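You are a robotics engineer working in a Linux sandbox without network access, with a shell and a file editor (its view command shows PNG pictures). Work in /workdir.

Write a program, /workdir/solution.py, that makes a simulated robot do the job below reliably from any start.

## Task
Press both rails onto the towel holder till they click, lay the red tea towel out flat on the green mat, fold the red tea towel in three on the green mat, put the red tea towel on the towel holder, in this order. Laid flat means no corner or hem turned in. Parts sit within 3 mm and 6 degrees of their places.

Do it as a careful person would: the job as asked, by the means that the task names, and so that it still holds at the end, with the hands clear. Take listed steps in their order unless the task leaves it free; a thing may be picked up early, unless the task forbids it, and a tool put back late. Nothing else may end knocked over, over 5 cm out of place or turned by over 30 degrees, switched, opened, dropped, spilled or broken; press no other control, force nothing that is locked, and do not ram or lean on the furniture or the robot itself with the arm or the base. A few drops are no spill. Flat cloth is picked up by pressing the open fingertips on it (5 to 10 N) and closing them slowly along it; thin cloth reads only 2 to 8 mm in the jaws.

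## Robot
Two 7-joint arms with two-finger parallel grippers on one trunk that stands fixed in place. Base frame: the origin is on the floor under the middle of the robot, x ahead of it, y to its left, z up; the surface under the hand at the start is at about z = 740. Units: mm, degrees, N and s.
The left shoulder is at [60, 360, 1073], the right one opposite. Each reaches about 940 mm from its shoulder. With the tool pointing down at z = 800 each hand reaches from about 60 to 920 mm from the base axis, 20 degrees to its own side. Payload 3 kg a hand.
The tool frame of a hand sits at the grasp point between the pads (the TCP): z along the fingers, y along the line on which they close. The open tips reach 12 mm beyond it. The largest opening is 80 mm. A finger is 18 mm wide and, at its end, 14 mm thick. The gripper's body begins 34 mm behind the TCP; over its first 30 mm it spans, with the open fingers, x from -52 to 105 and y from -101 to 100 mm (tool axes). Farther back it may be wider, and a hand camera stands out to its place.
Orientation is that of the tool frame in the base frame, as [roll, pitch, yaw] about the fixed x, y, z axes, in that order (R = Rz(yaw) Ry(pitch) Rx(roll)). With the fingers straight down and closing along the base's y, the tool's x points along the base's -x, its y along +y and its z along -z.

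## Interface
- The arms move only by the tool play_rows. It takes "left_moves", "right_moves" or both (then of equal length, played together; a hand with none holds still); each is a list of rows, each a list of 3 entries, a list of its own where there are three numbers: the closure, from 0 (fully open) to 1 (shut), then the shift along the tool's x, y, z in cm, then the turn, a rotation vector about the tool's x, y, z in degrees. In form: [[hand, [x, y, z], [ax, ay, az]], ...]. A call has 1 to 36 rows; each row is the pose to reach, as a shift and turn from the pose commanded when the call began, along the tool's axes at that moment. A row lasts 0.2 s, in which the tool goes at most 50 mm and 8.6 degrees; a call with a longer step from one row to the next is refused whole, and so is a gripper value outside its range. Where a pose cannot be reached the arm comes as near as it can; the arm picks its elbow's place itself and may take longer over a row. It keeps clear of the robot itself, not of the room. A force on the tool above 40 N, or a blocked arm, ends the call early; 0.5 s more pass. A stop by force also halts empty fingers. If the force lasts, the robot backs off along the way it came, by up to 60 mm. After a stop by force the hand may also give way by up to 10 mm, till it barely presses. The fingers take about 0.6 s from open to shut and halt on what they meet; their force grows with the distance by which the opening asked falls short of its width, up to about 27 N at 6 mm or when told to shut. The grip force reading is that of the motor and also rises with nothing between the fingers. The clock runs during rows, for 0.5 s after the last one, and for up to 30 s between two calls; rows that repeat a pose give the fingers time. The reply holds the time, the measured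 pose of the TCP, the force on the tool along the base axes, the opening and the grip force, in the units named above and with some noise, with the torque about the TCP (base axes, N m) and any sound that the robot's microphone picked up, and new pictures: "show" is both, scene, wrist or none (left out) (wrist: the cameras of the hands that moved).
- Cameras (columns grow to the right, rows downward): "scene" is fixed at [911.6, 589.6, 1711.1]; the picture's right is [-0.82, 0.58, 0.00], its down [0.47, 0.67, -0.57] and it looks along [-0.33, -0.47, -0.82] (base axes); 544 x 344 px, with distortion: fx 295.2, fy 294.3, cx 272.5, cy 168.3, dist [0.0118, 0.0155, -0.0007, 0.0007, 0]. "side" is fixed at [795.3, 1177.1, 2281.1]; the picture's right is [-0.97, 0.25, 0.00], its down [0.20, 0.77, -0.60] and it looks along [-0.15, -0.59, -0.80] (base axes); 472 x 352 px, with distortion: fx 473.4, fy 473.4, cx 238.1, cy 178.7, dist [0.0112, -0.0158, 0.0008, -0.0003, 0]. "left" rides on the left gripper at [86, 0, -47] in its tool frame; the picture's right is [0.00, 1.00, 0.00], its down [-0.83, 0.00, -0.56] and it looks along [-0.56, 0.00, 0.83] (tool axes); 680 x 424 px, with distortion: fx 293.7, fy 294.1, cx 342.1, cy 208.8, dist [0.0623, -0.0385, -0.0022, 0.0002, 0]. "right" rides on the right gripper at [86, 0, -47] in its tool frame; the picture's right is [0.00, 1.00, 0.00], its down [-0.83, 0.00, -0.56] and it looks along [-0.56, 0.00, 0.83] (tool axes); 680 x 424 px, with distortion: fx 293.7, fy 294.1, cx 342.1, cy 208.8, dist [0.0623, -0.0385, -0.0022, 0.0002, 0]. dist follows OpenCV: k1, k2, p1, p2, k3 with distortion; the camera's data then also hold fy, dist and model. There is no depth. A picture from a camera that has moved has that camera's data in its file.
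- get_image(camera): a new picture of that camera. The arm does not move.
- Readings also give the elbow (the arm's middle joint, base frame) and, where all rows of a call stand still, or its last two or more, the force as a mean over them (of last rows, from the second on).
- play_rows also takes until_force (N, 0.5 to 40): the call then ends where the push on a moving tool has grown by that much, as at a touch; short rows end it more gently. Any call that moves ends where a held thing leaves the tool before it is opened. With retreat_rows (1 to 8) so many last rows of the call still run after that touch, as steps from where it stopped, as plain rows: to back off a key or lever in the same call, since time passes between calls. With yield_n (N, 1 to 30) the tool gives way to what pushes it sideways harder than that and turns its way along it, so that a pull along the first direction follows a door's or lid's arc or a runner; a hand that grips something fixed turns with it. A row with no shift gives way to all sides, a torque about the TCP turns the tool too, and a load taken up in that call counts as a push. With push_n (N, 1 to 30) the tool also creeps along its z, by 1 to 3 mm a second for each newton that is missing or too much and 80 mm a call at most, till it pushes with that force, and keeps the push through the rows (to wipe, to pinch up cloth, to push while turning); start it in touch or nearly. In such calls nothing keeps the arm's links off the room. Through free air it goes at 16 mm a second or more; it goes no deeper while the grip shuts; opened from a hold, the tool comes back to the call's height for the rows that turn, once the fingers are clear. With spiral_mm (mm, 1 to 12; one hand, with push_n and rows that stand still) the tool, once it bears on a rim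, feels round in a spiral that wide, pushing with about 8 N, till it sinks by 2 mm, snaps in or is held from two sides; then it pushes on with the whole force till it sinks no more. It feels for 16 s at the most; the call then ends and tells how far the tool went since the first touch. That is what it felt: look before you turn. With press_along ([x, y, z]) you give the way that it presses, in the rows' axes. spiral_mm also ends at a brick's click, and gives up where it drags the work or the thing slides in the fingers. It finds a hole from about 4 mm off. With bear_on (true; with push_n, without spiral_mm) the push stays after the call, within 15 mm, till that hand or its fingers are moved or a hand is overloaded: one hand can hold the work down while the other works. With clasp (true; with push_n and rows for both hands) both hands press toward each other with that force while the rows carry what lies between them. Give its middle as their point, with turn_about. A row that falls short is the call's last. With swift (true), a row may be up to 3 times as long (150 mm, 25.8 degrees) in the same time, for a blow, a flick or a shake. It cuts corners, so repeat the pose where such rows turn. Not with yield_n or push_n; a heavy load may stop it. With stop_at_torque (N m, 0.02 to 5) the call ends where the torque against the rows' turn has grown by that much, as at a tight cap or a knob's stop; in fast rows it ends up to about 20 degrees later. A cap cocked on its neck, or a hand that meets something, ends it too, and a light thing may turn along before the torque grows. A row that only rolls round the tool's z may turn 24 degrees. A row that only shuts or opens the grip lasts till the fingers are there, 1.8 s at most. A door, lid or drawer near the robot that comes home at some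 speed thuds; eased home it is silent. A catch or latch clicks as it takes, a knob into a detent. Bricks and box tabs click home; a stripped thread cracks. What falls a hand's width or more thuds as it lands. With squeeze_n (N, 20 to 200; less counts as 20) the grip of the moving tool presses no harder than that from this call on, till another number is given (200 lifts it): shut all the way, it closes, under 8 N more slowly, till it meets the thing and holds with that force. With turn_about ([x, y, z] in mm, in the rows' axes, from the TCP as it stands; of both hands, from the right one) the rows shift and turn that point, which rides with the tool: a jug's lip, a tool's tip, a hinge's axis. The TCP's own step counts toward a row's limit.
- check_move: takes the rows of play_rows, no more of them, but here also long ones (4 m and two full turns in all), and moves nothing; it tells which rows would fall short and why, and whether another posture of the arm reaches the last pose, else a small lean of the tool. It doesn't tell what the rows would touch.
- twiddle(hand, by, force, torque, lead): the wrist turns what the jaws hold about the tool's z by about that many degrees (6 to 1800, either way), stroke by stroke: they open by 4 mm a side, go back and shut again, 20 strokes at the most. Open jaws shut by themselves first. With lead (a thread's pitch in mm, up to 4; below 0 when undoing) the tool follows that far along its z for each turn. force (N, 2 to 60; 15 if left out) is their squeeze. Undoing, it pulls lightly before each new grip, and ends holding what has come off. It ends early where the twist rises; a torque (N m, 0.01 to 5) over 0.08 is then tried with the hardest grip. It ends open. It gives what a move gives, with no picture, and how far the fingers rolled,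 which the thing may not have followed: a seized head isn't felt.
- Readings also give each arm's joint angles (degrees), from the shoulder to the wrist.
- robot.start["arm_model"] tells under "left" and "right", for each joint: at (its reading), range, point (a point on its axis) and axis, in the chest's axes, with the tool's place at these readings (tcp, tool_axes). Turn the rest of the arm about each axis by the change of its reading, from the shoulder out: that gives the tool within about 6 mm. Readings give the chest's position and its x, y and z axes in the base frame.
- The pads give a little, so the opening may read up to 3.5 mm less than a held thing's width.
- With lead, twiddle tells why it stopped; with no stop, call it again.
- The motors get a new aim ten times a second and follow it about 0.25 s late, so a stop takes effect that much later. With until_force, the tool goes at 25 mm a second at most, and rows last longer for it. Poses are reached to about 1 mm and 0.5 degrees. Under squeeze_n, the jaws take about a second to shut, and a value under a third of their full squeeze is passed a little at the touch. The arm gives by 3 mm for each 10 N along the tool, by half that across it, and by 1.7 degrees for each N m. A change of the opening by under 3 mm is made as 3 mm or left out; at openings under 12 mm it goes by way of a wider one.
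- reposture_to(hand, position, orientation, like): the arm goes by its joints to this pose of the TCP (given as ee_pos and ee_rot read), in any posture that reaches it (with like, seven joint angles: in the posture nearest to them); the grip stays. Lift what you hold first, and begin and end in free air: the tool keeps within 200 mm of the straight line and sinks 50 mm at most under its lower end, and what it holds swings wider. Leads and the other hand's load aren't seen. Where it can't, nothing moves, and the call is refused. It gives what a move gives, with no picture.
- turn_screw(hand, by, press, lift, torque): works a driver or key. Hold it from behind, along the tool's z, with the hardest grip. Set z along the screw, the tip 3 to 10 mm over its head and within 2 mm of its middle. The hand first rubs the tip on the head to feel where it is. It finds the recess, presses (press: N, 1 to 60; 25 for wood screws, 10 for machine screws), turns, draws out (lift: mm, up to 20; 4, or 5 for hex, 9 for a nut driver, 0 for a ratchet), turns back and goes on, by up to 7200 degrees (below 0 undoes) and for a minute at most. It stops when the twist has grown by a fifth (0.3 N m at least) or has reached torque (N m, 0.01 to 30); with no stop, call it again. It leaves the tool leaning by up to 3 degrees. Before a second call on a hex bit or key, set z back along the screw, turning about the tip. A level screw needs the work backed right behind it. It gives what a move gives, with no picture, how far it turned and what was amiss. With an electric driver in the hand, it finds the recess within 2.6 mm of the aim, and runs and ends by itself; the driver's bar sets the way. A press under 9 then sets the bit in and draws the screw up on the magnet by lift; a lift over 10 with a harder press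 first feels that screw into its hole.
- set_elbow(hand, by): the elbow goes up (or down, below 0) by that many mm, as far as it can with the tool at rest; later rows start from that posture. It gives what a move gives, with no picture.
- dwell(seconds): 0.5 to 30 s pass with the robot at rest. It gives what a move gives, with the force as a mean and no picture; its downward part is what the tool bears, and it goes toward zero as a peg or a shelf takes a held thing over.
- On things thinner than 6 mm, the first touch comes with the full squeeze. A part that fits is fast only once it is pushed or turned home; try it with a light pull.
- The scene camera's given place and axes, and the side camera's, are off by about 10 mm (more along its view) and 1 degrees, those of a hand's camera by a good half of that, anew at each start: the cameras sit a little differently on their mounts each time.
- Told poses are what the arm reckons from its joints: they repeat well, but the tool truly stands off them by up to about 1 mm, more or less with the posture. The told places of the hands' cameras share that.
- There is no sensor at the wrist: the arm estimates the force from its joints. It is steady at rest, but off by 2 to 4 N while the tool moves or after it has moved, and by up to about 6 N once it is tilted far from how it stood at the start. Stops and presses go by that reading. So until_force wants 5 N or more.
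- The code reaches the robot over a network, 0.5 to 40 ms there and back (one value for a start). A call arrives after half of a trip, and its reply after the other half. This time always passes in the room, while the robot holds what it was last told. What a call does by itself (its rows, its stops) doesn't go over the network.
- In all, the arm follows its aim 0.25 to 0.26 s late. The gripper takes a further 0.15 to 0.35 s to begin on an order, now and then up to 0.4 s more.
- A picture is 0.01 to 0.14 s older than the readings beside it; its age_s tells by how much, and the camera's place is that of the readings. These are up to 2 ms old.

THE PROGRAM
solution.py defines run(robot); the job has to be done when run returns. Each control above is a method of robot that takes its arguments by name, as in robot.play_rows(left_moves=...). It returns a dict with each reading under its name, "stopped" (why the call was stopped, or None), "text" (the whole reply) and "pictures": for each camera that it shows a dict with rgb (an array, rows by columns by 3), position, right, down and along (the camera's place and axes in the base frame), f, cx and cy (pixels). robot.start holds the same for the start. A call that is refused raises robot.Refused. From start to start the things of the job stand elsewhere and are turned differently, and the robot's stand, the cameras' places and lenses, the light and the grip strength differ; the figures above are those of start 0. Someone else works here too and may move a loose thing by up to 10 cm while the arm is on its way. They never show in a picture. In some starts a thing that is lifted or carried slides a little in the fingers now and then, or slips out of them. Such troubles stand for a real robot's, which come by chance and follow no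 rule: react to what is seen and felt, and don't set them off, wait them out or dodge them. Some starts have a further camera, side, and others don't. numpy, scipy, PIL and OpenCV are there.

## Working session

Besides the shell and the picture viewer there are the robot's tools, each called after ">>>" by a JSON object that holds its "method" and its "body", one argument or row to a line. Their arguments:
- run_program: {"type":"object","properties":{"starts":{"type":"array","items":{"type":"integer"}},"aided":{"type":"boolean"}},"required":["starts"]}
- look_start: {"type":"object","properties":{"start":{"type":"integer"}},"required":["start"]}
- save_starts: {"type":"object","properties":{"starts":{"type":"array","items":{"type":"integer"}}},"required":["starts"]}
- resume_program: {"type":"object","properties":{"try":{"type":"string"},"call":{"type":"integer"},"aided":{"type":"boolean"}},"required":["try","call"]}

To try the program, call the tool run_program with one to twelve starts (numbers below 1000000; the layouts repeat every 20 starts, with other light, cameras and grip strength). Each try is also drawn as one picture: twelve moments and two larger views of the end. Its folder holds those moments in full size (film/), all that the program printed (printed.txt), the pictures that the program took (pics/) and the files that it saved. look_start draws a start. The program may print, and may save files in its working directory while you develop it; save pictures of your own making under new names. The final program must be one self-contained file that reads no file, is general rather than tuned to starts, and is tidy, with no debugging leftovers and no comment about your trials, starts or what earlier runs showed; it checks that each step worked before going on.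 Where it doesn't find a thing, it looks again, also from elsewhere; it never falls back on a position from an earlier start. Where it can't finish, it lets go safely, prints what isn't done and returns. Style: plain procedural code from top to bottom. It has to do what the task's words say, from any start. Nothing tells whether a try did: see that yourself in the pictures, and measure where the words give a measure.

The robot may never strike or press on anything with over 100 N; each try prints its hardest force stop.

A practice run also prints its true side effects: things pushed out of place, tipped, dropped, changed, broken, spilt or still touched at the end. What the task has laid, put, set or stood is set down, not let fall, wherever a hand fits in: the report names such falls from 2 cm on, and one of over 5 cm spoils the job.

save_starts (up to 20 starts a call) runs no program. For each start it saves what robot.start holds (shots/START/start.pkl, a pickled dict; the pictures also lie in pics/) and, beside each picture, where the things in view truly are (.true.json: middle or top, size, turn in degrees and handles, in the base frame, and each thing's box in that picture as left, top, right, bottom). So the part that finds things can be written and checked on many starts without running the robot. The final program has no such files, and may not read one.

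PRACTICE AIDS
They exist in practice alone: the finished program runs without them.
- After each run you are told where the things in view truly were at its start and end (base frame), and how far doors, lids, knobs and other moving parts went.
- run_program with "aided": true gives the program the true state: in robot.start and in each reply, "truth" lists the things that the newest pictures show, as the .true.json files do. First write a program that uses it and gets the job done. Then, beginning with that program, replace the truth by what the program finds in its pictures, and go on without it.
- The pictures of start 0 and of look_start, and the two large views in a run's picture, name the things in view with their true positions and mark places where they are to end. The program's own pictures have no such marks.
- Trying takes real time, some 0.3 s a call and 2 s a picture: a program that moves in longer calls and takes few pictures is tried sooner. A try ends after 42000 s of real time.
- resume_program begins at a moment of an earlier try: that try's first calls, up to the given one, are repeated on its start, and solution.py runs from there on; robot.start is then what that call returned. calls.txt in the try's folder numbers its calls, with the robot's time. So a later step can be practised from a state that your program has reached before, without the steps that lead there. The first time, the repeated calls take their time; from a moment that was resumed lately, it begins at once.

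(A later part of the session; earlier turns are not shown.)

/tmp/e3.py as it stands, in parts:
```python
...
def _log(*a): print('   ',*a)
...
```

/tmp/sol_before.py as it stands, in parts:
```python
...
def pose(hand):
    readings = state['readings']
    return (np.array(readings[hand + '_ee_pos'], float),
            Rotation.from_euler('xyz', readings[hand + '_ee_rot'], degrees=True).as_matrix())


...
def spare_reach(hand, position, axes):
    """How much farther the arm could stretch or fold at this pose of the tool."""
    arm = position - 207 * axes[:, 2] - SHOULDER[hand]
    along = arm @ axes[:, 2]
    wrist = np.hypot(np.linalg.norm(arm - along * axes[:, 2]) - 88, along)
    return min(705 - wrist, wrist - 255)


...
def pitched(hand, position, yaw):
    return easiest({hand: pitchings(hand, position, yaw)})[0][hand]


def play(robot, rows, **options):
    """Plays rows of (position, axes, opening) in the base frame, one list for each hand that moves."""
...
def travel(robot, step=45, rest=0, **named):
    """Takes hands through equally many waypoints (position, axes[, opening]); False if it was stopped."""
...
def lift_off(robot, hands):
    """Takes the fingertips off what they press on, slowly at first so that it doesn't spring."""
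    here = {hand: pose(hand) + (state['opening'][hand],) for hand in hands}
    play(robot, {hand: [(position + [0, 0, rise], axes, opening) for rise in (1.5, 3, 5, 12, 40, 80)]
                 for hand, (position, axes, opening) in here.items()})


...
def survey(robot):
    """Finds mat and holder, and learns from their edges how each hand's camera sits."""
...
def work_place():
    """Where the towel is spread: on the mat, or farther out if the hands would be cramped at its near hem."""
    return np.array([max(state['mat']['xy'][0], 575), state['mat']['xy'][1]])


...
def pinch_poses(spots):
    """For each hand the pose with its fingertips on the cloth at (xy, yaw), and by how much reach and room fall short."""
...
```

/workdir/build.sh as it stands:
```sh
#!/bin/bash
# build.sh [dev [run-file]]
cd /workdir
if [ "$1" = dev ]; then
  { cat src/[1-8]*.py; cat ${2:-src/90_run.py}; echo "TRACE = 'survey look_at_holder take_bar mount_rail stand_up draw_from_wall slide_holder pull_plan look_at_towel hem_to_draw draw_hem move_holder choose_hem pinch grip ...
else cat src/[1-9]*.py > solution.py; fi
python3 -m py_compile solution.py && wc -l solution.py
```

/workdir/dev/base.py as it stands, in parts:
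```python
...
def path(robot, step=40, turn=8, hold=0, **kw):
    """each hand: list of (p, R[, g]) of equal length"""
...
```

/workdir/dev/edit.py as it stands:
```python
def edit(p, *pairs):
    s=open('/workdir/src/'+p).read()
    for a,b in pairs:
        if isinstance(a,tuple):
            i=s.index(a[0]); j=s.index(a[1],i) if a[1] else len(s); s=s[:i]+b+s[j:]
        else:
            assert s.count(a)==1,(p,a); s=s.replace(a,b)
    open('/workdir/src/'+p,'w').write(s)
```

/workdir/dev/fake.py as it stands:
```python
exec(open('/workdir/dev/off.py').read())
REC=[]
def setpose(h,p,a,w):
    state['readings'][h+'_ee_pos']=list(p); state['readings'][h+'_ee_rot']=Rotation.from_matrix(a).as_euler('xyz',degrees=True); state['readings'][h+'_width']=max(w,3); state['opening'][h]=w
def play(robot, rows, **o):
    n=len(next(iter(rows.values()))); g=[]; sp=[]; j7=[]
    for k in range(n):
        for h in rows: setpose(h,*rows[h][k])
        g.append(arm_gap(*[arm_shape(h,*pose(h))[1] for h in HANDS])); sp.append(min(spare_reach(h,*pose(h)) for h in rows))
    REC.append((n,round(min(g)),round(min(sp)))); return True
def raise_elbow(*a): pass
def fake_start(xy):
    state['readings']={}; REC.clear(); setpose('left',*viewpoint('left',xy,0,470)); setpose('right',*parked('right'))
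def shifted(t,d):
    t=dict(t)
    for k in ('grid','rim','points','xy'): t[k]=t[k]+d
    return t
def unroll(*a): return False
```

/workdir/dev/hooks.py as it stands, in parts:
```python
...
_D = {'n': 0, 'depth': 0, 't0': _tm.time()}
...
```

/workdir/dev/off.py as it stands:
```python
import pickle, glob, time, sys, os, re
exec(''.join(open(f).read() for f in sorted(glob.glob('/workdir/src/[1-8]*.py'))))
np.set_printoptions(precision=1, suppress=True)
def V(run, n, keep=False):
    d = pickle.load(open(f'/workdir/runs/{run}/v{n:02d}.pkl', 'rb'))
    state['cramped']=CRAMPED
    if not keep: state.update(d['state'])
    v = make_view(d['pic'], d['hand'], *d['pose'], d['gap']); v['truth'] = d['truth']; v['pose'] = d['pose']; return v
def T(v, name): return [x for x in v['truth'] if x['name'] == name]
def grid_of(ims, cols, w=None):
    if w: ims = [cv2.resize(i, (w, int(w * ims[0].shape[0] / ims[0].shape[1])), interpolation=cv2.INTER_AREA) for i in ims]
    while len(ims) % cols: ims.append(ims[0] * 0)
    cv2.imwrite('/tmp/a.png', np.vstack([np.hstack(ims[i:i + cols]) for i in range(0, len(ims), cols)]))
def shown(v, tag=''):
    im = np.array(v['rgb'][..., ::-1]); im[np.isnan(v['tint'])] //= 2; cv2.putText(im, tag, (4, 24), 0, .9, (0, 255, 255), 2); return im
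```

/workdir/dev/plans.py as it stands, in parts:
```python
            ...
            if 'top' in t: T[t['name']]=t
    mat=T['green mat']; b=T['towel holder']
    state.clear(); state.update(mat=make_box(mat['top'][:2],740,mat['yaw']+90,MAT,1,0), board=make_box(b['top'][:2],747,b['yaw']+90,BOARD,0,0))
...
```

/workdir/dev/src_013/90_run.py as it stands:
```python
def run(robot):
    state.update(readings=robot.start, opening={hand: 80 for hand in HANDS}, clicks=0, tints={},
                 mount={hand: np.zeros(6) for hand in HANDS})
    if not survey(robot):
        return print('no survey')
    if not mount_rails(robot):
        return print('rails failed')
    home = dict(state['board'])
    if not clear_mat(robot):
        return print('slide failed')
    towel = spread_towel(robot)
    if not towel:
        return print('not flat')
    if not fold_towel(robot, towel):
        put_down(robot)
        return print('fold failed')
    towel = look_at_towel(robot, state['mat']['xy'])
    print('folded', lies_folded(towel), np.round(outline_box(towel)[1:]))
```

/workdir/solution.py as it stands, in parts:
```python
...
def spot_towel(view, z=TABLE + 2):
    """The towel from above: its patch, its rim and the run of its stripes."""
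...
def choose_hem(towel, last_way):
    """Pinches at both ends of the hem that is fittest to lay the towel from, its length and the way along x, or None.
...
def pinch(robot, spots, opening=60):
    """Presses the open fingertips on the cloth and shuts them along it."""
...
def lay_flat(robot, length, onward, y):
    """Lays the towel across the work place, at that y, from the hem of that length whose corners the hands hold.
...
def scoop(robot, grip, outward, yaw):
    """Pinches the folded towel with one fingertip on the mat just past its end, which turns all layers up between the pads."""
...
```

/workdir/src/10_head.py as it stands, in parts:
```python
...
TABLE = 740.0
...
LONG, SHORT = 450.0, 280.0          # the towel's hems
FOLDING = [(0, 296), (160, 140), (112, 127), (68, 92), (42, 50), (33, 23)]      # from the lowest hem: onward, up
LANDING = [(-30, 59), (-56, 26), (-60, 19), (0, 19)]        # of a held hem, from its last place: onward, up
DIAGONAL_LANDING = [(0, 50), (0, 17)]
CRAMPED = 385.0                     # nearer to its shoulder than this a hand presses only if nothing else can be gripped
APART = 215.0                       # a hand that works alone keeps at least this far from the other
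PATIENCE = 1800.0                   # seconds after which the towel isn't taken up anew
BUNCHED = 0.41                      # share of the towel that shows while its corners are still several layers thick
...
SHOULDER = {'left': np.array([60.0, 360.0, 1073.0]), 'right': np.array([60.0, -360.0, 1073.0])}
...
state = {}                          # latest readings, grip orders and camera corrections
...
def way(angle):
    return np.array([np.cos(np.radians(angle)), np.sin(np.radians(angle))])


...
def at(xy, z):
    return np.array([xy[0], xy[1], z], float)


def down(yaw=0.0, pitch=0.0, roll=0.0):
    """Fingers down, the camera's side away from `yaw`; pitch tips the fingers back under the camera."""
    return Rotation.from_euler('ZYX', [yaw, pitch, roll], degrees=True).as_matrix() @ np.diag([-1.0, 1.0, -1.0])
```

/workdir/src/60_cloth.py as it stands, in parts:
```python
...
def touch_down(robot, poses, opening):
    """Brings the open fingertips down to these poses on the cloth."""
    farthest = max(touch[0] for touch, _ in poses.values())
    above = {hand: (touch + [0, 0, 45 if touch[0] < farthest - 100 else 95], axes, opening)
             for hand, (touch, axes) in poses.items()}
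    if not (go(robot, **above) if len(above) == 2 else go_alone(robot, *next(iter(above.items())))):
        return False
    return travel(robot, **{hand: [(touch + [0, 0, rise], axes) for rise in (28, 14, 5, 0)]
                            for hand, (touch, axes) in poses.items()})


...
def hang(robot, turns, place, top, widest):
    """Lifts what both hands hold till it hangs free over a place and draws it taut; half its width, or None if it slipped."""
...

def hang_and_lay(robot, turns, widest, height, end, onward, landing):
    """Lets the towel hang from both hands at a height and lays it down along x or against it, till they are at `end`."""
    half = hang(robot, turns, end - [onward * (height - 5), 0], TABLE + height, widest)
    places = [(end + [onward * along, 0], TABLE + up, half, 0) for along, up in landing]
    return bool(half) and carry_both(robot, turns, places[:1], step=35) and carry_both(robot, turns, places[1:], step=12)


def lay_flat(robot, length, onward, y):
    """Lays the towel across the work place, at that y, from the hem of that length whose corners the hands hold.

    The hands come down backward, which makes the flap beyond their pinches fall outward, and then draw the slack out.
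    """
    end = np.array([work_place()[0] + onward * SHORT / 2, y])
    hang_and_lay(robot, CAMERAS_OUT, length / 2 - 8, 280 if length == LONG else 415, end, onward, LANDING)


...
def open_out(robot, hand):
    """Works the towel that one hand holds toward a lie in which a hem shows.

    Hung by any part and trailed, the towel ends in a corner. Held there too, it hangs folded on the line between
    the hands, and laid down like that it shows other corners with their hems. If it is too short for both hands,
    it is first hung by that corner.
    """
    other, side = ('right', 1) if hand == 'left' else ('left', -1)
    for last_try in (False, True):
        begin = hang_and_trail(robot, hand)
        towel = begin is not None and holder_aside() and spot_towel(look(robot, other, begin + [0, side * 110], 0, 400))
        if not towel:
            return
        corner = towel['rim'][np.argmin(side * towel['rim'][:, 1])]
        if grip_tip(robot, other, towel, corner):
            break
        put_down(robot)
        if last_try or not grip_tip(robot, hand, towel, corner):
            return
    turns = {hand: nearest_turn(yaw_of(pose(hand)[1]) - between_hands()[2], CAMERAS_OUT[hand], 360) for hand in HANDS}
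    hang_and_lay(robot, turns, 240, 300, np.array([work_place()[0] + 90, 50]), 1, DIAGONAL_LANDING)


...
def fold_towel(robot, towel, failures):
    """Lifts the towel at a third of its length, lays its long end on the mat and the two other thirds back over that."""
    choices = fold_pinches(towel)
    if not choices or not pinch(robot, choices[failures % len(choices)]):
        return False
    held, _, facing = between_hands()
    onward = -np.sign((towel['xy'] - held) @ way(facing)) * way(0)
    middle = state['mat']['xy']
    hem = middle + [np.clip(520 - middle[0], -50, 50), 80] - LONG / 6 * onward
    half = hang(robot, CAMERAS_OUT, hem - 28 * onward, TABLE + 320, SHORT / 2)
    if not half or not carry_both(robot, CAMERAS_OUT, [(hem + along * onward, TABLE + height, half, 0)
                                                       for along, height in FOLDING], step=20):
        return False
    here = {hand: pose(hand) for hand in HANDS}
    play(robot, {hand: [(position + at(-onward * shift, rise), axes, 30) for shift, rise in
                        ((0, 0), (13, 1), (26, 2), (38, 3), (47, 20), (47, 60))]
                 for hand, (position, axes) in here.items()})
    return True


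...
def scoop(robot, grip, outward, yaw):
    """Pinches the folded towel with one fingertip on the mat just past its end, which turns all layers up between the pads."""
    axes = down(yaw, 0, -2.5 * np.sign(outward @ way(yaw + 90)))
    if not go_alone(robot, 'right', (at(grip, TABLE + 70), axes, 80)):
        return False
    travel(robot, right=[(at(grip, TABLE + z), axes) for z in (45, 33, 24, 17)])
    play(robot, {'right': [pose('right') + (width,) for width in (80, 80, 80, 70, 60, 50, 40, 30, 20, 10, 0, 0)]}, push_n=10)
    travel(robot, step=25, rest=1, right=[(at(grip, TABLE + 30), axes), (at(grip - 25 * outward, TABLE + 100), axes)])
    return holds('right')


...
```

```bash
cd /workdir; python3 - <<'E'
import re,glob,ast,numpy as np
out=[]
for d in sorted(glob.glob('runs/05[2-7]_start*')):
    try: L=open(d+'/log.txt').read().splitlines()
    except Exception: continue
    for i,l in enumerate(L):
        m=re.search(r'> hang \(\{.*?\} (\[.*?\]) 1060.0 140.0',l)
        if not m: continue
        place=np.array(ast.literal_eval(m[1]))
        for k in L[i:i+30]:
            if '< fold_towel False' in k: break
            t=re.search(r'< look_at_towel \{xy:(\[.*?\]) opened:([\d.]+)',k)
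            if t:
                xy=np.array(ast.literal_eval(t[1])); out.append((d[5:],*place,*(xy-place),float(t[2]))); break
for o in out: print(o[0],np.round(o[1:],2))
a=np.array([o[1:] for o in out])
for s in (1,-1):
    m=np.sign(a[:,2])==s; print(s,m.sum(),np.percentile(a[m,2],[5,25,50,75,95]).round(),np.percentile(a[m,3],[5,50,95]).round())
E
```

```text
054_start80 [ 5.948e+02  7.480e+01 -7.420e+01  1.900e+00  3.900e-01]
054_start81 [ 6.487e+02  1.254e+02 -7.370e+01 -3.700e+00  3.200e-01]
054_start82 [ 6.00e+02  2.49e+01 -8.18e+01  5.60e+00  3.40e-01]
054_start89 [ 5.994e+02 -2.350e+01 -7.030e+01  6.600e+00  3.200e-01]
054_start93 [ 6.00e+02  7.64e+01 -8.37e+01  6.50e+00  3.40e-01]
055_start101 [ 6.728e+02  1.260e+02 -8.580e+01 -1.170e+01  3.200e-01]
055_start103 [ 6.230e+02  1.246e+02 -6.900e+01  3.300e+00  3.200e-01]
055_start104 [ 6.229e+02 -2.330e+01 -1.026e+02  2.600e+00  3.700e-01]
055_start105 [ 6.23e+02  2.57e+01 -8.80e+01  7.30e+00  3.30e-01]
055_start107 [ 6.230e+02  1.258e+02 -9.020e+01 -3.600e+00  3.300e-01]
055_start111 [ 6.229e+02 -2.440e+01 -9.630e+01  2.200e+00  3.400e-01]
055_start112 [ 6.206e+02  1.268e+02 -7.380e+01  7.400e+00  3.500e-01]
055_start115 [ 6.227e+02  7.570e+01 -8.580e+01 -1.410e+01  3.300e-01]
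055_start116 [ 6.23e+02 -2.31e+01 -9.44e+01  3.40e+00  3.30e-01]
055_start117 [ 6.204e+02 -2.360e+01 -9.380e+01  6.000e+00  3.200e-01]
055_start118 [ 5.724e+02  2.580e+01 -8.280e+01 -1.300e+00  3.300e-01]
057_start140 [ 6.179e+02  7.610e+01 -9.650e+01  2.000e-01  3.200e-01]
057_start141 [ 6.732e+02  1.251e+02 -8.470e+01  8.500e+00  3.300e-01]
057_start141 [ 6.732e+02  1.251e+02 -8.680e+01 -9.100e+00  3.200e-01]
057_start142 [ 6.234e+02  2.600e+01 -9.750e+01  8.000e-01  3.300e-01]
057_start143 [ 6.230e+02  1.258e+02 -9.890e+01  2.000e+00  3.900e-01]
057_start143 [ 6.230e+02  1.258e+02 -8.340e+01  1.900e+00  3.300e-01]
057_start144 [ 6.228e+02 -2.500e+01 -9.510e+01 -3.200e+00  3.400e-01]
057_start147 [ 6.230e+02  1.249e+02 -8.430e+01 -2.000e+00  3.200e-01]
057_start149 [ 6.221e+02 -2.580e+01 -8.510e+01 -3.900e+00  3.200e-01]
057_start150 [ 6.23e+02  2.63e+01 -8.17e+01 -1.40e+00  3.20e-01]
057_start153 [ 6.23e+02  7.47e+01 -8.86e+01  6.30e+00  3.40e-01]
057_start158 [ 5.684e+02  3.060e+01 -8.290e+01 -1.200e+00  3.300e-01]
057_start159 [ 6.260e+02  2.540e+01 -1.032e+02 -1.600e+00  4.000e-01]Traceback (most recent call last):
  File "<stdin>", line 18, in <module>
    return _quantile_unchecked(
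        a, q, axis, out, overwrite_input, method, keepdims, weights)
    return _ureduce(a,
                    func=_quantile_ureduce_func,
    ...<5 lines>...
                    overwrite_input=overwrite_input,
                    method=method)
    r = func(a, **kwargs)
    result = _quantile(arr,
                       quantiles=q,
    ...<2 lines>...
                       out=out,
                       weights=wgt)
    slices_having_nans = np.isnan(arr[-1, ...])
                                  ~~~^^^^^^^^^
IndexError: index -1 is out of bounds for axis 0 with size 0
```

```bash
cd /workdir; cat > /tmp/run_press.py <<'E'
LIMIT = 3000
CLOSE = False
def do_job(robot):
    survey(robot)
    rng = np.random.default_rng(int(state['mat']['xy'][0] * 100))
    for k in range(44):
        mode = 'AB'[k % 2]
        xy = np.array([rng.uniform(320, 390), rng.uniform(130, 200)])
        poses = pinch_poses({'left': (xy, rng.choice([-90, -25]))})[0]
        touch, axes = poses['left']
        touch_down(robot, poses, 60)
        if mode == 'A':
            travel(robot, step=0.8, until_force=5, left=[(touch - [0, 0, 6], axes)])
        else:
            for depth in np.arange(1.5, 6.1, 0.75):
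                if state['readings']['left_contact_force'][2] > 3:
                    break
                travel(robot, left=[(touch - [0, 0, depth], axes)])
        z0, f0 = pose('left')[0][2] - touch[2], state['readings']['left_contact_force'][2]
        ok = play(robot, {'left': [pose('left') + (60 * share,) for share in (1, 1, 1, 1, 0.8)]}, push_n=8)
        _log('TRIAL', mode, 'dist %d' % np.linalg.norm(xy - SHOULDER['left'][:2]), 'pre %.1f F %.1f' % (z0, f0), 'post %.1f F %.1f' % (pose('left')[0][2] - touch[2], state['readings']['left_contact_force'][2]), (state['readings']['stopped'] or '')[:90])
        lift_off(robot, ['left'])
        if not ok and _D.setdefault('bad', []).append(mode) is None and len(_D['bad']) > 5:
            break
    return 'experiment'
E
sed -n '/^def run/,$p' src/90_run.py >> /tmp/run_press.py; ./build.sh dev /tmp/run_press.py
```

```text
1635 solution.py
```

>>> {"method": "run_program", "body": {
  "starts": [158],
  "aided": true
}}

```text
start 158: the program ran to its end; ended at 403 s after 262 calls; force stops 11, the hardest at 84 N; side effects: none; picture: runs/058_start158/film.png
truly, at the start (base frame, mm): towel holder middle [449.0, -380.0, 754.0], turned -29.0 degrees; side rail middle [481.0, -398.0, 778.0], turned -29.0 degrees; side rail middle [418.0, -363.0, 778.0], turned -29.0 degrees; red tea towel middle [305.0, 309.0, 763.0], its own corners [[337.0, 285.0, 741.0], [379.0, 213.0, 784.0], [225.0, 312.0, 743.0], [327.0, 470.0, 745.0]], 23% lying open; green mat top [420.0, -55.0, 740.0], turned -90.0 degrees; towel holder top [449.0, -380.0, 754.0], turned -29.0 degrees
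truly, at the end (base frame, mm): towel holder middle [449.0, -380.0, 754.0], turned -29.0 degrees; side rail middle [481.0, -398.0, 778.0], turned -29.0 degrees; side rail middle [418.0, -363.0, 778.0], turned -29.0 degrees; red tea towel middle [306.0, 308.0, 760.0], its own corners [[341.0, 285.0, 741.0], [377.0, 192.0, 741.0], [225.0, 311.0, 743.0], [327.0, 470.0, 745.0]], 25% lying open; green mat top [420.0, -55.0, 740.0], turned -90.0 degrees; towel holder top [449.0, -380.0, 754.0], turned -29.0 degrees
Not done: experiment.
```

```bash
cd /workdir; grep TRIAL runs/058_start158/log.txt | cut -c1-200; grep -c . runs/058_start158/log.txt; grep "passed its limit" runs/058_start158/log.txt | cut -c1-260
```

```text
  18.7   24   TRIAL A dist 348 pre -4.1 F 4.2 post -4.1 F 8.4 
  30.4   33   TRIAL B dist 346 pre -3.9 F 6.3 post -4.0 F 0.4 stopped in row 5 (left hand): the force on the tool passed its limit at 59 N (the readings
  40.8   42   TRIAL A dist 353 pre -4.2 F 1.0 post -4.2 F 7.1 
  49.6   56   TRIAL B dist 340 pre -2.6 F 3.2 post -2.2 F 1.3 
  57.9   71   TRIAL A dist 341 pre -2.2 F 0.1 post -3.0 F 0.8 stopped in row 5 (left hand): the force on the tool passed its limit at 47 N (the readings
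  70.5   82   TRIAL B dist 367 pre -4.1 F 6.8 post -4.1 F 6.3 
  80.4   95   TRIAL A dist 368 pre -3.9 F 1.0 post -4.2 F 6.1 
  92.9  105   TRIAL B dist 363 pre -4.1 F 6.6 post -4.1 F 8.7 
 103.2  118   TRIAL A dist 347 pre -4.0 F 1.3 post -4.0 F 5.6 
 115.5  127   TRIAL B dist 347 pre -3.9 F 7.5 post -3.9 F -0.3 stopped in row 5 (left hand): the force on the tool passed its limit at 40 N (the readings
 126.2  134   TRIAL A dist 386 pre -4.0 F 0.4 post -4.1 F 6.9 
 138.8  142   TRIAL B dist 385 pre -4.2 F 3.1 post -4.2 F 7.8 
 147.7  156   TRIAL A dist 339 pre -3.9 F -0.2 post -3.9 F 9.7 
 161.8  167   TRIAL B dist 381 pre -4.1 F 6.3 post -4.2 F 7.2 
 171.7  173   TRIAL A dist 344 pre -4.0 F 1.5 post -4.1 F 8.2 
 182.6  180   TRIAL B dist 367 pre -3.9 F 7.3 post -4.0 F 6.2 
 191.3  186   TRIAL A dist 341 pre -3.7 F 1.5 post -3.9 F 0.0 stopped in row 5 (left hand): the force on the tool passed its limit at 40 N (the readings
 200.0  197   TRIAL B dist 315 pre -0.6 F 3.9 post -1.1 F 9.1 
 209.9  206   TRIAL A dist 327 pre -3.9 F 0.7 post -4.0 F 6.6 
 218.1  216   TRIAL B dist 337 pre 0.3 F 3.2 post -2.2 F 5.7 
 226.8  225   TRIAL A dist 380 pre -3.9 F 0.8 post -4.0 F 7.2 
 239.3  233   TRIAL B dist 377 pre -3.7 F 5.9 post -3.8 F 8.6 
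 249.7  240   TRIAL A dist 368 pre -3.9 F 0.1 post -4.0 F 5.1 
 261.6  253   TRIAL B dist 365 pre -4.0 F 12.5 post -3.9 F 5.7 
 271.9  261   TRIAL A dist 351 pre -3.7 F 1.1 post -3.8 F 8.4 
 283.3  279   TRIAL B dist 354 pre -3.4 F 6.0 post -3.6 F 6.3 stopped in row 5 (left hand): the force on the tool passed its limit at 42 N (the readings
 293.5  287   TRIAL A dist 370 pre -3.7 F 2.5 post -3.7 F 8.7 
 306.1  304   TRIAL B dist 347 pre -3.8 F 10.6 post -3.7 F 7.8 
 316.5  310   TRIAL A dist 338 pre -3.7 F 1.4 post -3.8 F 7.7 
 329.2  319   TRIAL B dist 386 pre -3.7 F 7.5 post -3.6 F 7.1 
 338.0  327   TRIAL A dist 355 pre -3.7 F 1.3 post -3.7 F 7.4 
 348.5  333   TRIAL B dist 357 pre -3.7 F 5.7 post -3.9 F 9.7 
 359.0  340   TRIAL A dist 345 pre -3.7 F 0.2 post -3.8 F 10.6 
 371.6  348   TRIAL B dist 370 pre -3.8 F 3.8 post -3.8 F 7.6 
 381.7  362   TRIAL A dist 348 pre -2.2 F 1.6 post -2.9 F 9.1 
 394.9  389   TRIAL B dist 346 pre -1.5 F 1.2 post -2.7 F 0.4 stopped in row 4 (left hand): the force on the tool passed its limit at 43 N (the readings
105
  30.4   33   ! call 22 {'push_n': 8} l [362.4, 190.4, 753.9] F[0.4, 0.8, 0.4] w47.6 miss 1 stopped in row 5 (left hand): the force on the tool passed its limit at 59 N (the readings []
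  30.4   33   TRIAL B dist 346 pre -3.9 F 6.3 post -4.0 F 0.4 stopped in row 5 (left hand): the force on the tool passed its limit at 59 N (the readings
  57.9   71   ! call 39 {'push_n': 8} l [356.5, 184.2, 754.4] F[0.3, 0.5, 0.8] w59.8 miss 1 stopped in row 5 (left hand): the force on the tool passed its limit at 47 N (the readings []
  57.9   71   TRIAL A dist 341 pre -2.2 F 0.1 post -3.0 F 0.8 stopped in row 5 (left hand): the force on the tool passed its limit at 47 N (the readings
 115.5  127   ! call 79 {'push_n': 8} l [333.0, 141.7, 754.0] F[-0.9, 0.3, -0.3] w47.7 miss 0 stopped in row 5 (left hand): the force on the tool passed its limit at 40 N (the readings []
 115.5  127   TRIAL B dist 347 pre -3.9 F 7.5 post -3.9 F -0.3 stopped in row 5 (left hand): the force on the tool passed its limit at 40 N (the readings
 191.3  186   ! call 129 {'push_n': 8} l [323.8, 140.0, 754.0] F[-0.7, -0.3, 0.0] w47.5 miss 1 stopped in row 5 (left hand): the force on the tool passed its limit at 40 N (the readings []
 191.3  186   TRIAL A dist 341 pre -3.7 F 1.5 post -3.9 F 0.0 stopped in row 5 (left hand): the force on the tool passed its limit at 40 N (the readings
 283.3  279   ! call 188 {'push_n': 8} l [369.8, 184.1, 753.8] F[-2.7, 1.0, 6.3] w48.4 miss 1 stopped in row 5 (left hand): the force on the tool passed its limit at 42 N (the readings []
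 283.3  279   TRIAL B dist 354 pre -3.4 F 6.0 post -3.6 F 6.3 stopped in row 5 (left hand): the force on the tool passed its limit at 42 N (the readings
 368.9  346   ! call 242 {} l [380.1, 171.6, 753.7] F[-0.2, -0.1, 0.8] w60.1 miss 0 stopped in row 1 (left hand): the force on the tool passed its limit at 40 N (the readings []
 390.9  378   ! call 256 {} l [360.8, 183.3, 755.9] F[-0.5, 0.8, -0.6] w60.1 miss 2 stopped in row 1 (left hand): the force on the tool passed its limit at 51 N (the readings []
 392.0  381   ! call 257 {} l [361.0, 182.8, 756.0] F[-1.0, 0.4, 0.5] w60.1 miss 3 stopped in row 1 (left hand): the force on the tool passed its limit at 84 N (the readings []
 392.6  383   ! call 258 {} l [360.9, 182.4, 754.6] F[0.0, 0.1, 1.2] w60.1 miss 3 stopped in row 1 (left hand): the force on the tool passed its limit at 50 N (the readings []
 393.8  386   ! call 259 {} l [360.4, 183.4, 755.9] F[0.5, 0.4, 1.2] w60.1 miss 5 stopped in row 1 (left hand): the force on the tool passed its limit at 69 N (the readings []
 394.9  389   ! call 260 {'push_n': 8} l [360.8, 183.4, 754.7] F[-0.1, 0.2, 0.4] w60.1 miss 1 stopped in row 4 (left hand): the force on the tool passed its limit at 43 N (the readings []
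 394.9  389   TRIAL B dist 346 pre -1.5 F 1.2 post -2.7 F 0.4 stopped in row 4 (left hand): the force on the tool passed its limit at 43 N (the readings
```

```bash
cd /workdir; python3 - <<'E'
exec(open('dev/edit.py').read())
edit('10_head.py',
 ("LANDING = [(-30, 59), (-56, 26), (-60, 19), (0, 19)]        # of a held hem, from its last place: onward, up\nDIAGONAL_LANDING = [(0, 50), (0, 17)]\n",
  "HANGING = {LONG: (-310, 280), SHORT: (-410, 415)}           # of a held hem, from its last place: onward, up\nLANDING = [(-30, 59), (-56, 26), (-60, 19), (0, 19)]\nDIAGONAL_LAY = [(-295, 300), (0, 50), (0, 17)]\n"),
 ("CRAMPED = 385.0 ", "STIFF = 450.0                       # nearer to its shoulder than this an arm hardly gives, so it feels its way down\nCRAMPED = 385.0 "),
 ("PATIENCE = 1800.0 ", "PATIENCE = 3000.0 "))
edit('60_cloth.py',
 ("""    return travel(robot, **{hand: [(touch + [0, 0, rise], axes) for rise in (28, 14, 5, 0)]
                            for hand, (touch, axes) in poses.items()})
""", """    if not travel(robot, **{hand: [(touch + [0, 0, rise], axes) for rise in (28, 14, 5, 0)]
                            for hand, (touch, axes) in poses.items()}):
        return False
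    for hand, (touch, axes) in poses.items():
        if np.linalg.norm(touch[:2] - SHOULDER[hand][:2]) < STIFF:
            travel(robot, step=0.8, until_force=5, **{hand: [(touch - [0, 0, 4], axes)]})
    return True
"""),
 ("""def hang_and_lay(robot, turns, widest, height, end, onward, landing):
    \"\"\"Lets the towel hang from both hands at a height and lays it down along x or against it, till they are at `end`.\"\"\"
    half = hang(robot, turns, end - [onward * (height - 5), 0], TABLE + height, widest)
    places = [(end + [onward * along, 0], TABLE + up, half, 0) for along, up in landing]
""", """def hang_and_lay(robot, turns, widest, end, onward, path):
    \"\"\"Lets the towel hang from both hands where a path begins and lays it down along x or against it, up to `end`.\"\"\"
    half = hang(robot, turns, end + [onward * path[0][0], 0], TABLE + path[0][1], widest)
    places = [(end + [onward * along, 0], TABLE + up, half, 0) for along, up in path[1:]]
"""),
 ("length / 2 - 8, 280 if length == LONG else 415, end, onward, LANDING)", "length / 2 - 8, end, onward, [HANGING[length]] + LANDING)"),
 ("hang_and_lay(robot, turns, 240, 300, np.array([work_place()[0] + 90, 50]), 1, DIAGONAL_LANDING)", "hang_and_lay(robot, turns, 240, np.array([work_place()[0] + 90, 50]), 1, DIAGONAL_LAY)"),
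 ("np.clip(520 - middle[0], -50, 50)", "np.clip(520 - middle[0], -70, 50)"),
 ("""    axes = down(yaw, 0, -2.5 * np.sign(outward @ way(yaw + 90)))
""", """    roll = Rotation.from_euler('x', 2.5 * np.sign(outward @ way(yaw + 90)), degrees=True).as_matrix()
    axes = pitched('right', at(grip, TABLE + 17), yaw)[1] @ roll
"""))
E
grep -n "down(" src/*.py | grep -v "def down\|put_down\|touch_down\|set_down" | awk -F'down\\(' '{print $2}' | cut -c1-50 | sort | uniq -c | sort -rn | head -30
./build.sh; sed -i "s/    mat=T\['green mat'\]; b=T\['towel holder'\]/    if 'towel holder' not in T or 'green mat' not in T: continue\n    mat=T['green mat']; b=T['towel holder']/; s/-50,50/-70,50/; s/,80\]$/+17,80]/" dev/plans.py; cat >> dev/plans.py <<'E'
    for dxy in ((0,0),(20,12),(-20,-12)):
        ax=pitched('right',at(grip+dxy,757),yaw)[1]; print('      pitch %.0f'%np.degrees(np.arccos(-ax[2,2])),'spare %d'%spare_reach('right',at(grip+dxy,757),ax),end='')
    print()
a=down(30,10,-2.5); b=down(30,10)@Rotation.from_euler('x',2.5,degrees=True).as_matrix(); print(abs(a-b).max())
E
python3 dev/plans.py
```

```text
      1 yaw, pitch)),
      1 yaw, pitch))))
      1 yaw, pitch)) for pitch in (0, -5, 5, -10, 10, -15,
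      1 yaw, pitch)) for back, rise, pitch in ((45, 40, 0)
      1 yaw, pitch)
      1 yaw, 8)
      1 yaw))
      1 yaw)
      1 seat_yaw + turn)
      1 nearest_turn(yaw - feet, 0, 360))
      1 last_yaw))])
      1 0, 25), 14
      1 0)) for xy, z in
      1 -90, -12), distance * way(90), 14, 6)
      1 -90)), (at(grip, standing + 12), 
      1 -90)
1596 solution.py
0 [470.  -5.] board [ 476. -335.] 220 short 0 | grip [536. 183.] yaw 0 strain -78 -92 spare [61, 70, -7, 206] rails False | right end over rails [False, False]
      pitch 0 spare 61      pitch 0 spare 39      pitch 0 spare 83
1 [620.  45.] board [ 643. -218.] -39 short 15 | grip [566. 233.] yaw 0 strain -79 -5 spare [5, 12, 36, 191] rails False | right end over rails [True, True]
      pitch 5 spare 15      pitch 15 spare 11      pitch 0 spare 26
2 [570. -55.] board [ 544. -363.] 91 short 0 | grip [536. 133.] yaw 0 strain -75 -45 spare [98, 107, 210, 169] rails False | right end over rails [False, False]
      pitch 0 spare 97      pitch 0 spare 75      pitch 0 spare 119
4 [ 470. -105.] board [ 503. -437.] 163 short 0 | grip [536.  83.] yaw 0 strain -72 49 spare [132, 142, 123, -18] rails False | right end over rails [False, False]
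      pitch 0 spare 131      pitch 0 spare 109      pitch 0 spare 154
5 [520. -55.] board [ 527. -388.] 266 short 0 | grip [536. -84.] yaw 0 strain -60 -13 spare [219, 207, 194, 155] rails False | right end over rails [False, False]
      pitch 0 spare 220      pitch 0 spare 206      pitch 0 spare 197
6 [ 620. -105.] board [ 619. -375.] 97 short 0 | grip [566.  83.] yaw 0 strain -71 -36 spare [110, 119, 150, 222] rails False | right end over rails [False, False]
      pitch 0 spare 110      pitch 0 spare 87      pitch 0 spare 132
7 [570.  45.] board [ 583. -304.] 150 short 0 | grip [536. 233.] yaw 0 strain -81 12 spare [23, 32, 76, 87] rails False | right end over rails [False, False]
      pitch 0 spare 23      pitch 5 spare 12      pitch 0 spare 45
8 [ 620. -105.] board [ 601. -382.] 174 short 0 | grip [566.  83.] yaw 0 strain -71 54 spare [110, 119, 34, 67] rails False | right end over rails [False, False]
      pitch 0 spare 110      pitch 0 spare 87      pitch 0 spare 132
9 [ 470. -105.] board [ 501. -381.] 199 short 0 | grip [ 536. -134.] yaw 0 strain -55 -88 spare [196, 184, 140, -13] rails False | right end over rails [False, False]
      pitch 0 spare 197      pitch 0 spare 220      pitch 20 spare 210
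10 [520. -55.] board [ 537. -440.] -57 short 0 | grip [536. -84.] yaw 0 strain -60 22 spare [219, 207, 73, 193] rails False | right end over rails [False, False]
      pitch 0 spare 220      pitch 0 spare 206      pitch 0 spare 197
11 [ 470. -105.] board [ 456. -450.] 69 short 0 | grip [536.  83.] yaw 0 strain -72 -56 spare [132, 142, 116, 118] rails False | right end over rails [False, False]
      pitch 0 spare 131      pitch 0 spare 109      pitch 0 spare 154
12 [470.  45.] board [ 562. -341.] 236 short 0 | grip [536.  16.] yaw 0 strain -68 -50 spare [175, 185, 131, 101] rails False | right end over rails [False, False]
      pitch 0 spare 174      pitch 0 spare 152      pitch 0 spare 197
13 [520.  -5.] board [ 524. -316.] 75 short 0 | grip [536. 183.] yaw 0 strain -78 -65 spare [61, 70, 127, 200] rails False | right end over rails [False, False]
      pitch 0 spare 61      pitch 0 spare 39      pitch 0 spare 83
14 [ 620. -105.] board [ 693. -396.] -17 short 0 | grip [ 566. -134.] yaw 0 strain -54 48 spare [223, 211, 130, 11] rails False | right end over rails [False, False]
      pitch 0 spare 224      pitch 0 spare 203      pitch 0 spare 201
15 [470.  -5.] board [ 449. -415.] 176 short 0 | grip [536. -34.] yaw 0 strain -64 62 spare [204, 215, -68, 203] rails False | right end over rails [False, False]
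      pitch 0 spare 203      pitch 0 spare 180      pitch 0 spare 223
16 [ 470. -105.] board [ 446. -514.] 178 short 0 | grip [536.  83.] yaw 0 strain -72 89 spare [132, 142, 163, -39] rails False | right end over rails [False, False]
      pitch 0 spare 131      pitch 0 spare 109      pitch 0 spare 154
17 [ 470. -105.] board [ 548. -468.] -82 short 0 | grip [ 536. -134.] yaw 0 strain -55 4 spare [196, 184, 155, 217] rails False | right end over rails [False, False]
      pitch 0 spare 197      pitch 0 spare 220      pitch 0 spare 175
18 [420. -55.] board [ 449. -380.] 61 short 0 | grip [486. 133.] yaw 0 strain -79 -72 spare [131, 140, 49, 139] rails False | right end over rails [False, False]
      pitch 0 spare 130      pitch 0 spare 108      pitch 0 spare 152
19 [570. -55.] board [ 687. -463.] 28 short 0 | grip [536. 133.] yaw 0 strain -75 -89 spare [98, 107, 176, 30] rails False | right end over rails [False, False]
      pitch 0 spare 97      pitch 0 spare 75      pitch 0 spare 119
1.1102230246251565e-16
```

```bash
cd /workdir; python3 - <<'E'
exec(open('dev/edit.py').read())
edit('60_cloth.py',
 ("""    roll = Rotation.from_euler('x', 2.5 * np.sign(outward @ way(yaw + 90)), degrees=True).as_matrix()
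    axes = pitched('right', at(grip, TABLE + 17), yaw)[1] @ roll
""", """    axes = max((down(yaw, pitch, -2.5 * np.sign(outward @ way(yaw + 90))) for pitch in (0, -6, 6, -12, 12)),
               key=lambda tilted: min(spare_reach('right', at(grip, TABLE + 17), tilted), 0))
"""))
E
./build.sh; cat /tmp/e.py 2>/dev/null | head -40; python3 -m pyflakes solution.py 2>&1 | head; python3 /tmp/e.py 2>&1 | tail -8; rm -rf dev/src_059; cp -r src dev/src_059
```

```text
1596 solution.py
exec(open('/workdir/dev/fake.py').read())
import traceback
cases=[]
for f in sorted(glob.glob('/workdir/runs/055*/log.txt')):
    ph=None
    for l in open(f):
        m=re.search(r'photo v(\d+) \w+ call \d+ ([\d.]+)',l)
        if m: ph=(int(m.group(1)),float(m.group(2)))
        if '< look_at_towel' in l: cases.append((f.split('/')[-2],)+ph)
print(len(cases))
class Stop(Exception): pass
for run,n,o in cases[4::20]:
    v=V(run,n); t=spot_towel(v)
    if t is None: continue
    fake_start(t['xy']); state['readings']['time_s']=0; k=[0]; did=[]
    def look_at_towel(robot,xy,*a):
        k[0]+=1
        if k[0]>1: raise Stop()
        return t
    def look(robot,hand,xy,yaw,h):
        go_alone(robot,hand,viewpoint(hand,xy,yaw,h)); return v
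    def move_holder(*a): did.append('move'); return True
    for nm in ('lay_flat','open_out','draw_hem','hang_and_trail'):
        if nm+'_0' not in globals(): globals()[nm+'_0']=globals()[nm]
        globals()[nm]=(lambda nm:(lambda *a:(did.append(nm+(str(a[1:3]) if nm=='lay_flat' else a[1] if nm=='hang_and_trail' else '')),globals()[nm+'_0'](*a))[1]))(nm)
    try: spread_towel(None,t['xy']); did.append('returned')
    except Stop: pass
    except Exception: traceback.print_exc()
    print(run[-2:],n,o,did,'gap',min([r[1] for r in REC] or [0]),'spare',min([r[2] for r in REC] or [0]))
python3.13: No module named pyflakes
03 32 0.35 ['open_out', 'hang_and_trailleft'] gap 156 spare 54
05 23 0.77 ['draw_hem'] gap 111 spare 28
09 23 0.24 ['open_out', 'hang_and_trailleft'] gap 19 spare 30
11 21 0.98 ['draw_hem'] gap 92 spare 8
12 40 0.38 ['move'] gap 0 spare 0
15 57 0.75 ['draw_hem'] gap 104 spare 51
17 16 0.64 ['draw_hem'] gap 106 spare 72
18 31 0.33 ['move'] gap 0 spare 0
```

```bash
cd /workdir; cat > /tmp/e2.py <<'E'
exec(open('/workdir/dev/fake.py').read())
v=V('055_start105',23); t=spot_towel(v)
for L,on in ((LONG,1),(LONG,-1),(SHORT,-1)):
    fake_start(t['xy']); state['readings']['time_s']=0
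    hem=choose_hem(t,0); pinch(None,hem[0],56); lay_flat(None,L,on,0)
    print(L,on,pose('left')[0].round(),pose('right')[0].round(),'gap',min(r[1] for r in REC),'spare',min(r[2] for r in REC))
fake_start(t['xy']); print(scoop(None,np.array([589.,242.]),np.array([0,1.]),0), pose('right')[0], min(r[2] for r in REC))
E
python3 /tmp/e2.py; head -5 solution.py; grep -c "_log\|hooks" solution.py
```

```text
450.0 1 [715. 217. 759.] [ 715. -217.  759.] gap 145 spare 28
450.0 -1 [435. 217. 759.] [ 435. -217.  759.] gap 145 spare 28
280.0 -1 [435. 132. 759.] [ 435. -132.  759.] gap 45 spare 10
True [589. 217. 840.] 1
"""Mounts the rails on the towel holder, spreads and folds the tea towel, and lays it on the holder.

Lengths are in mm and angles in degrees, in the robot's base frame.
"""
import itertools
0
```

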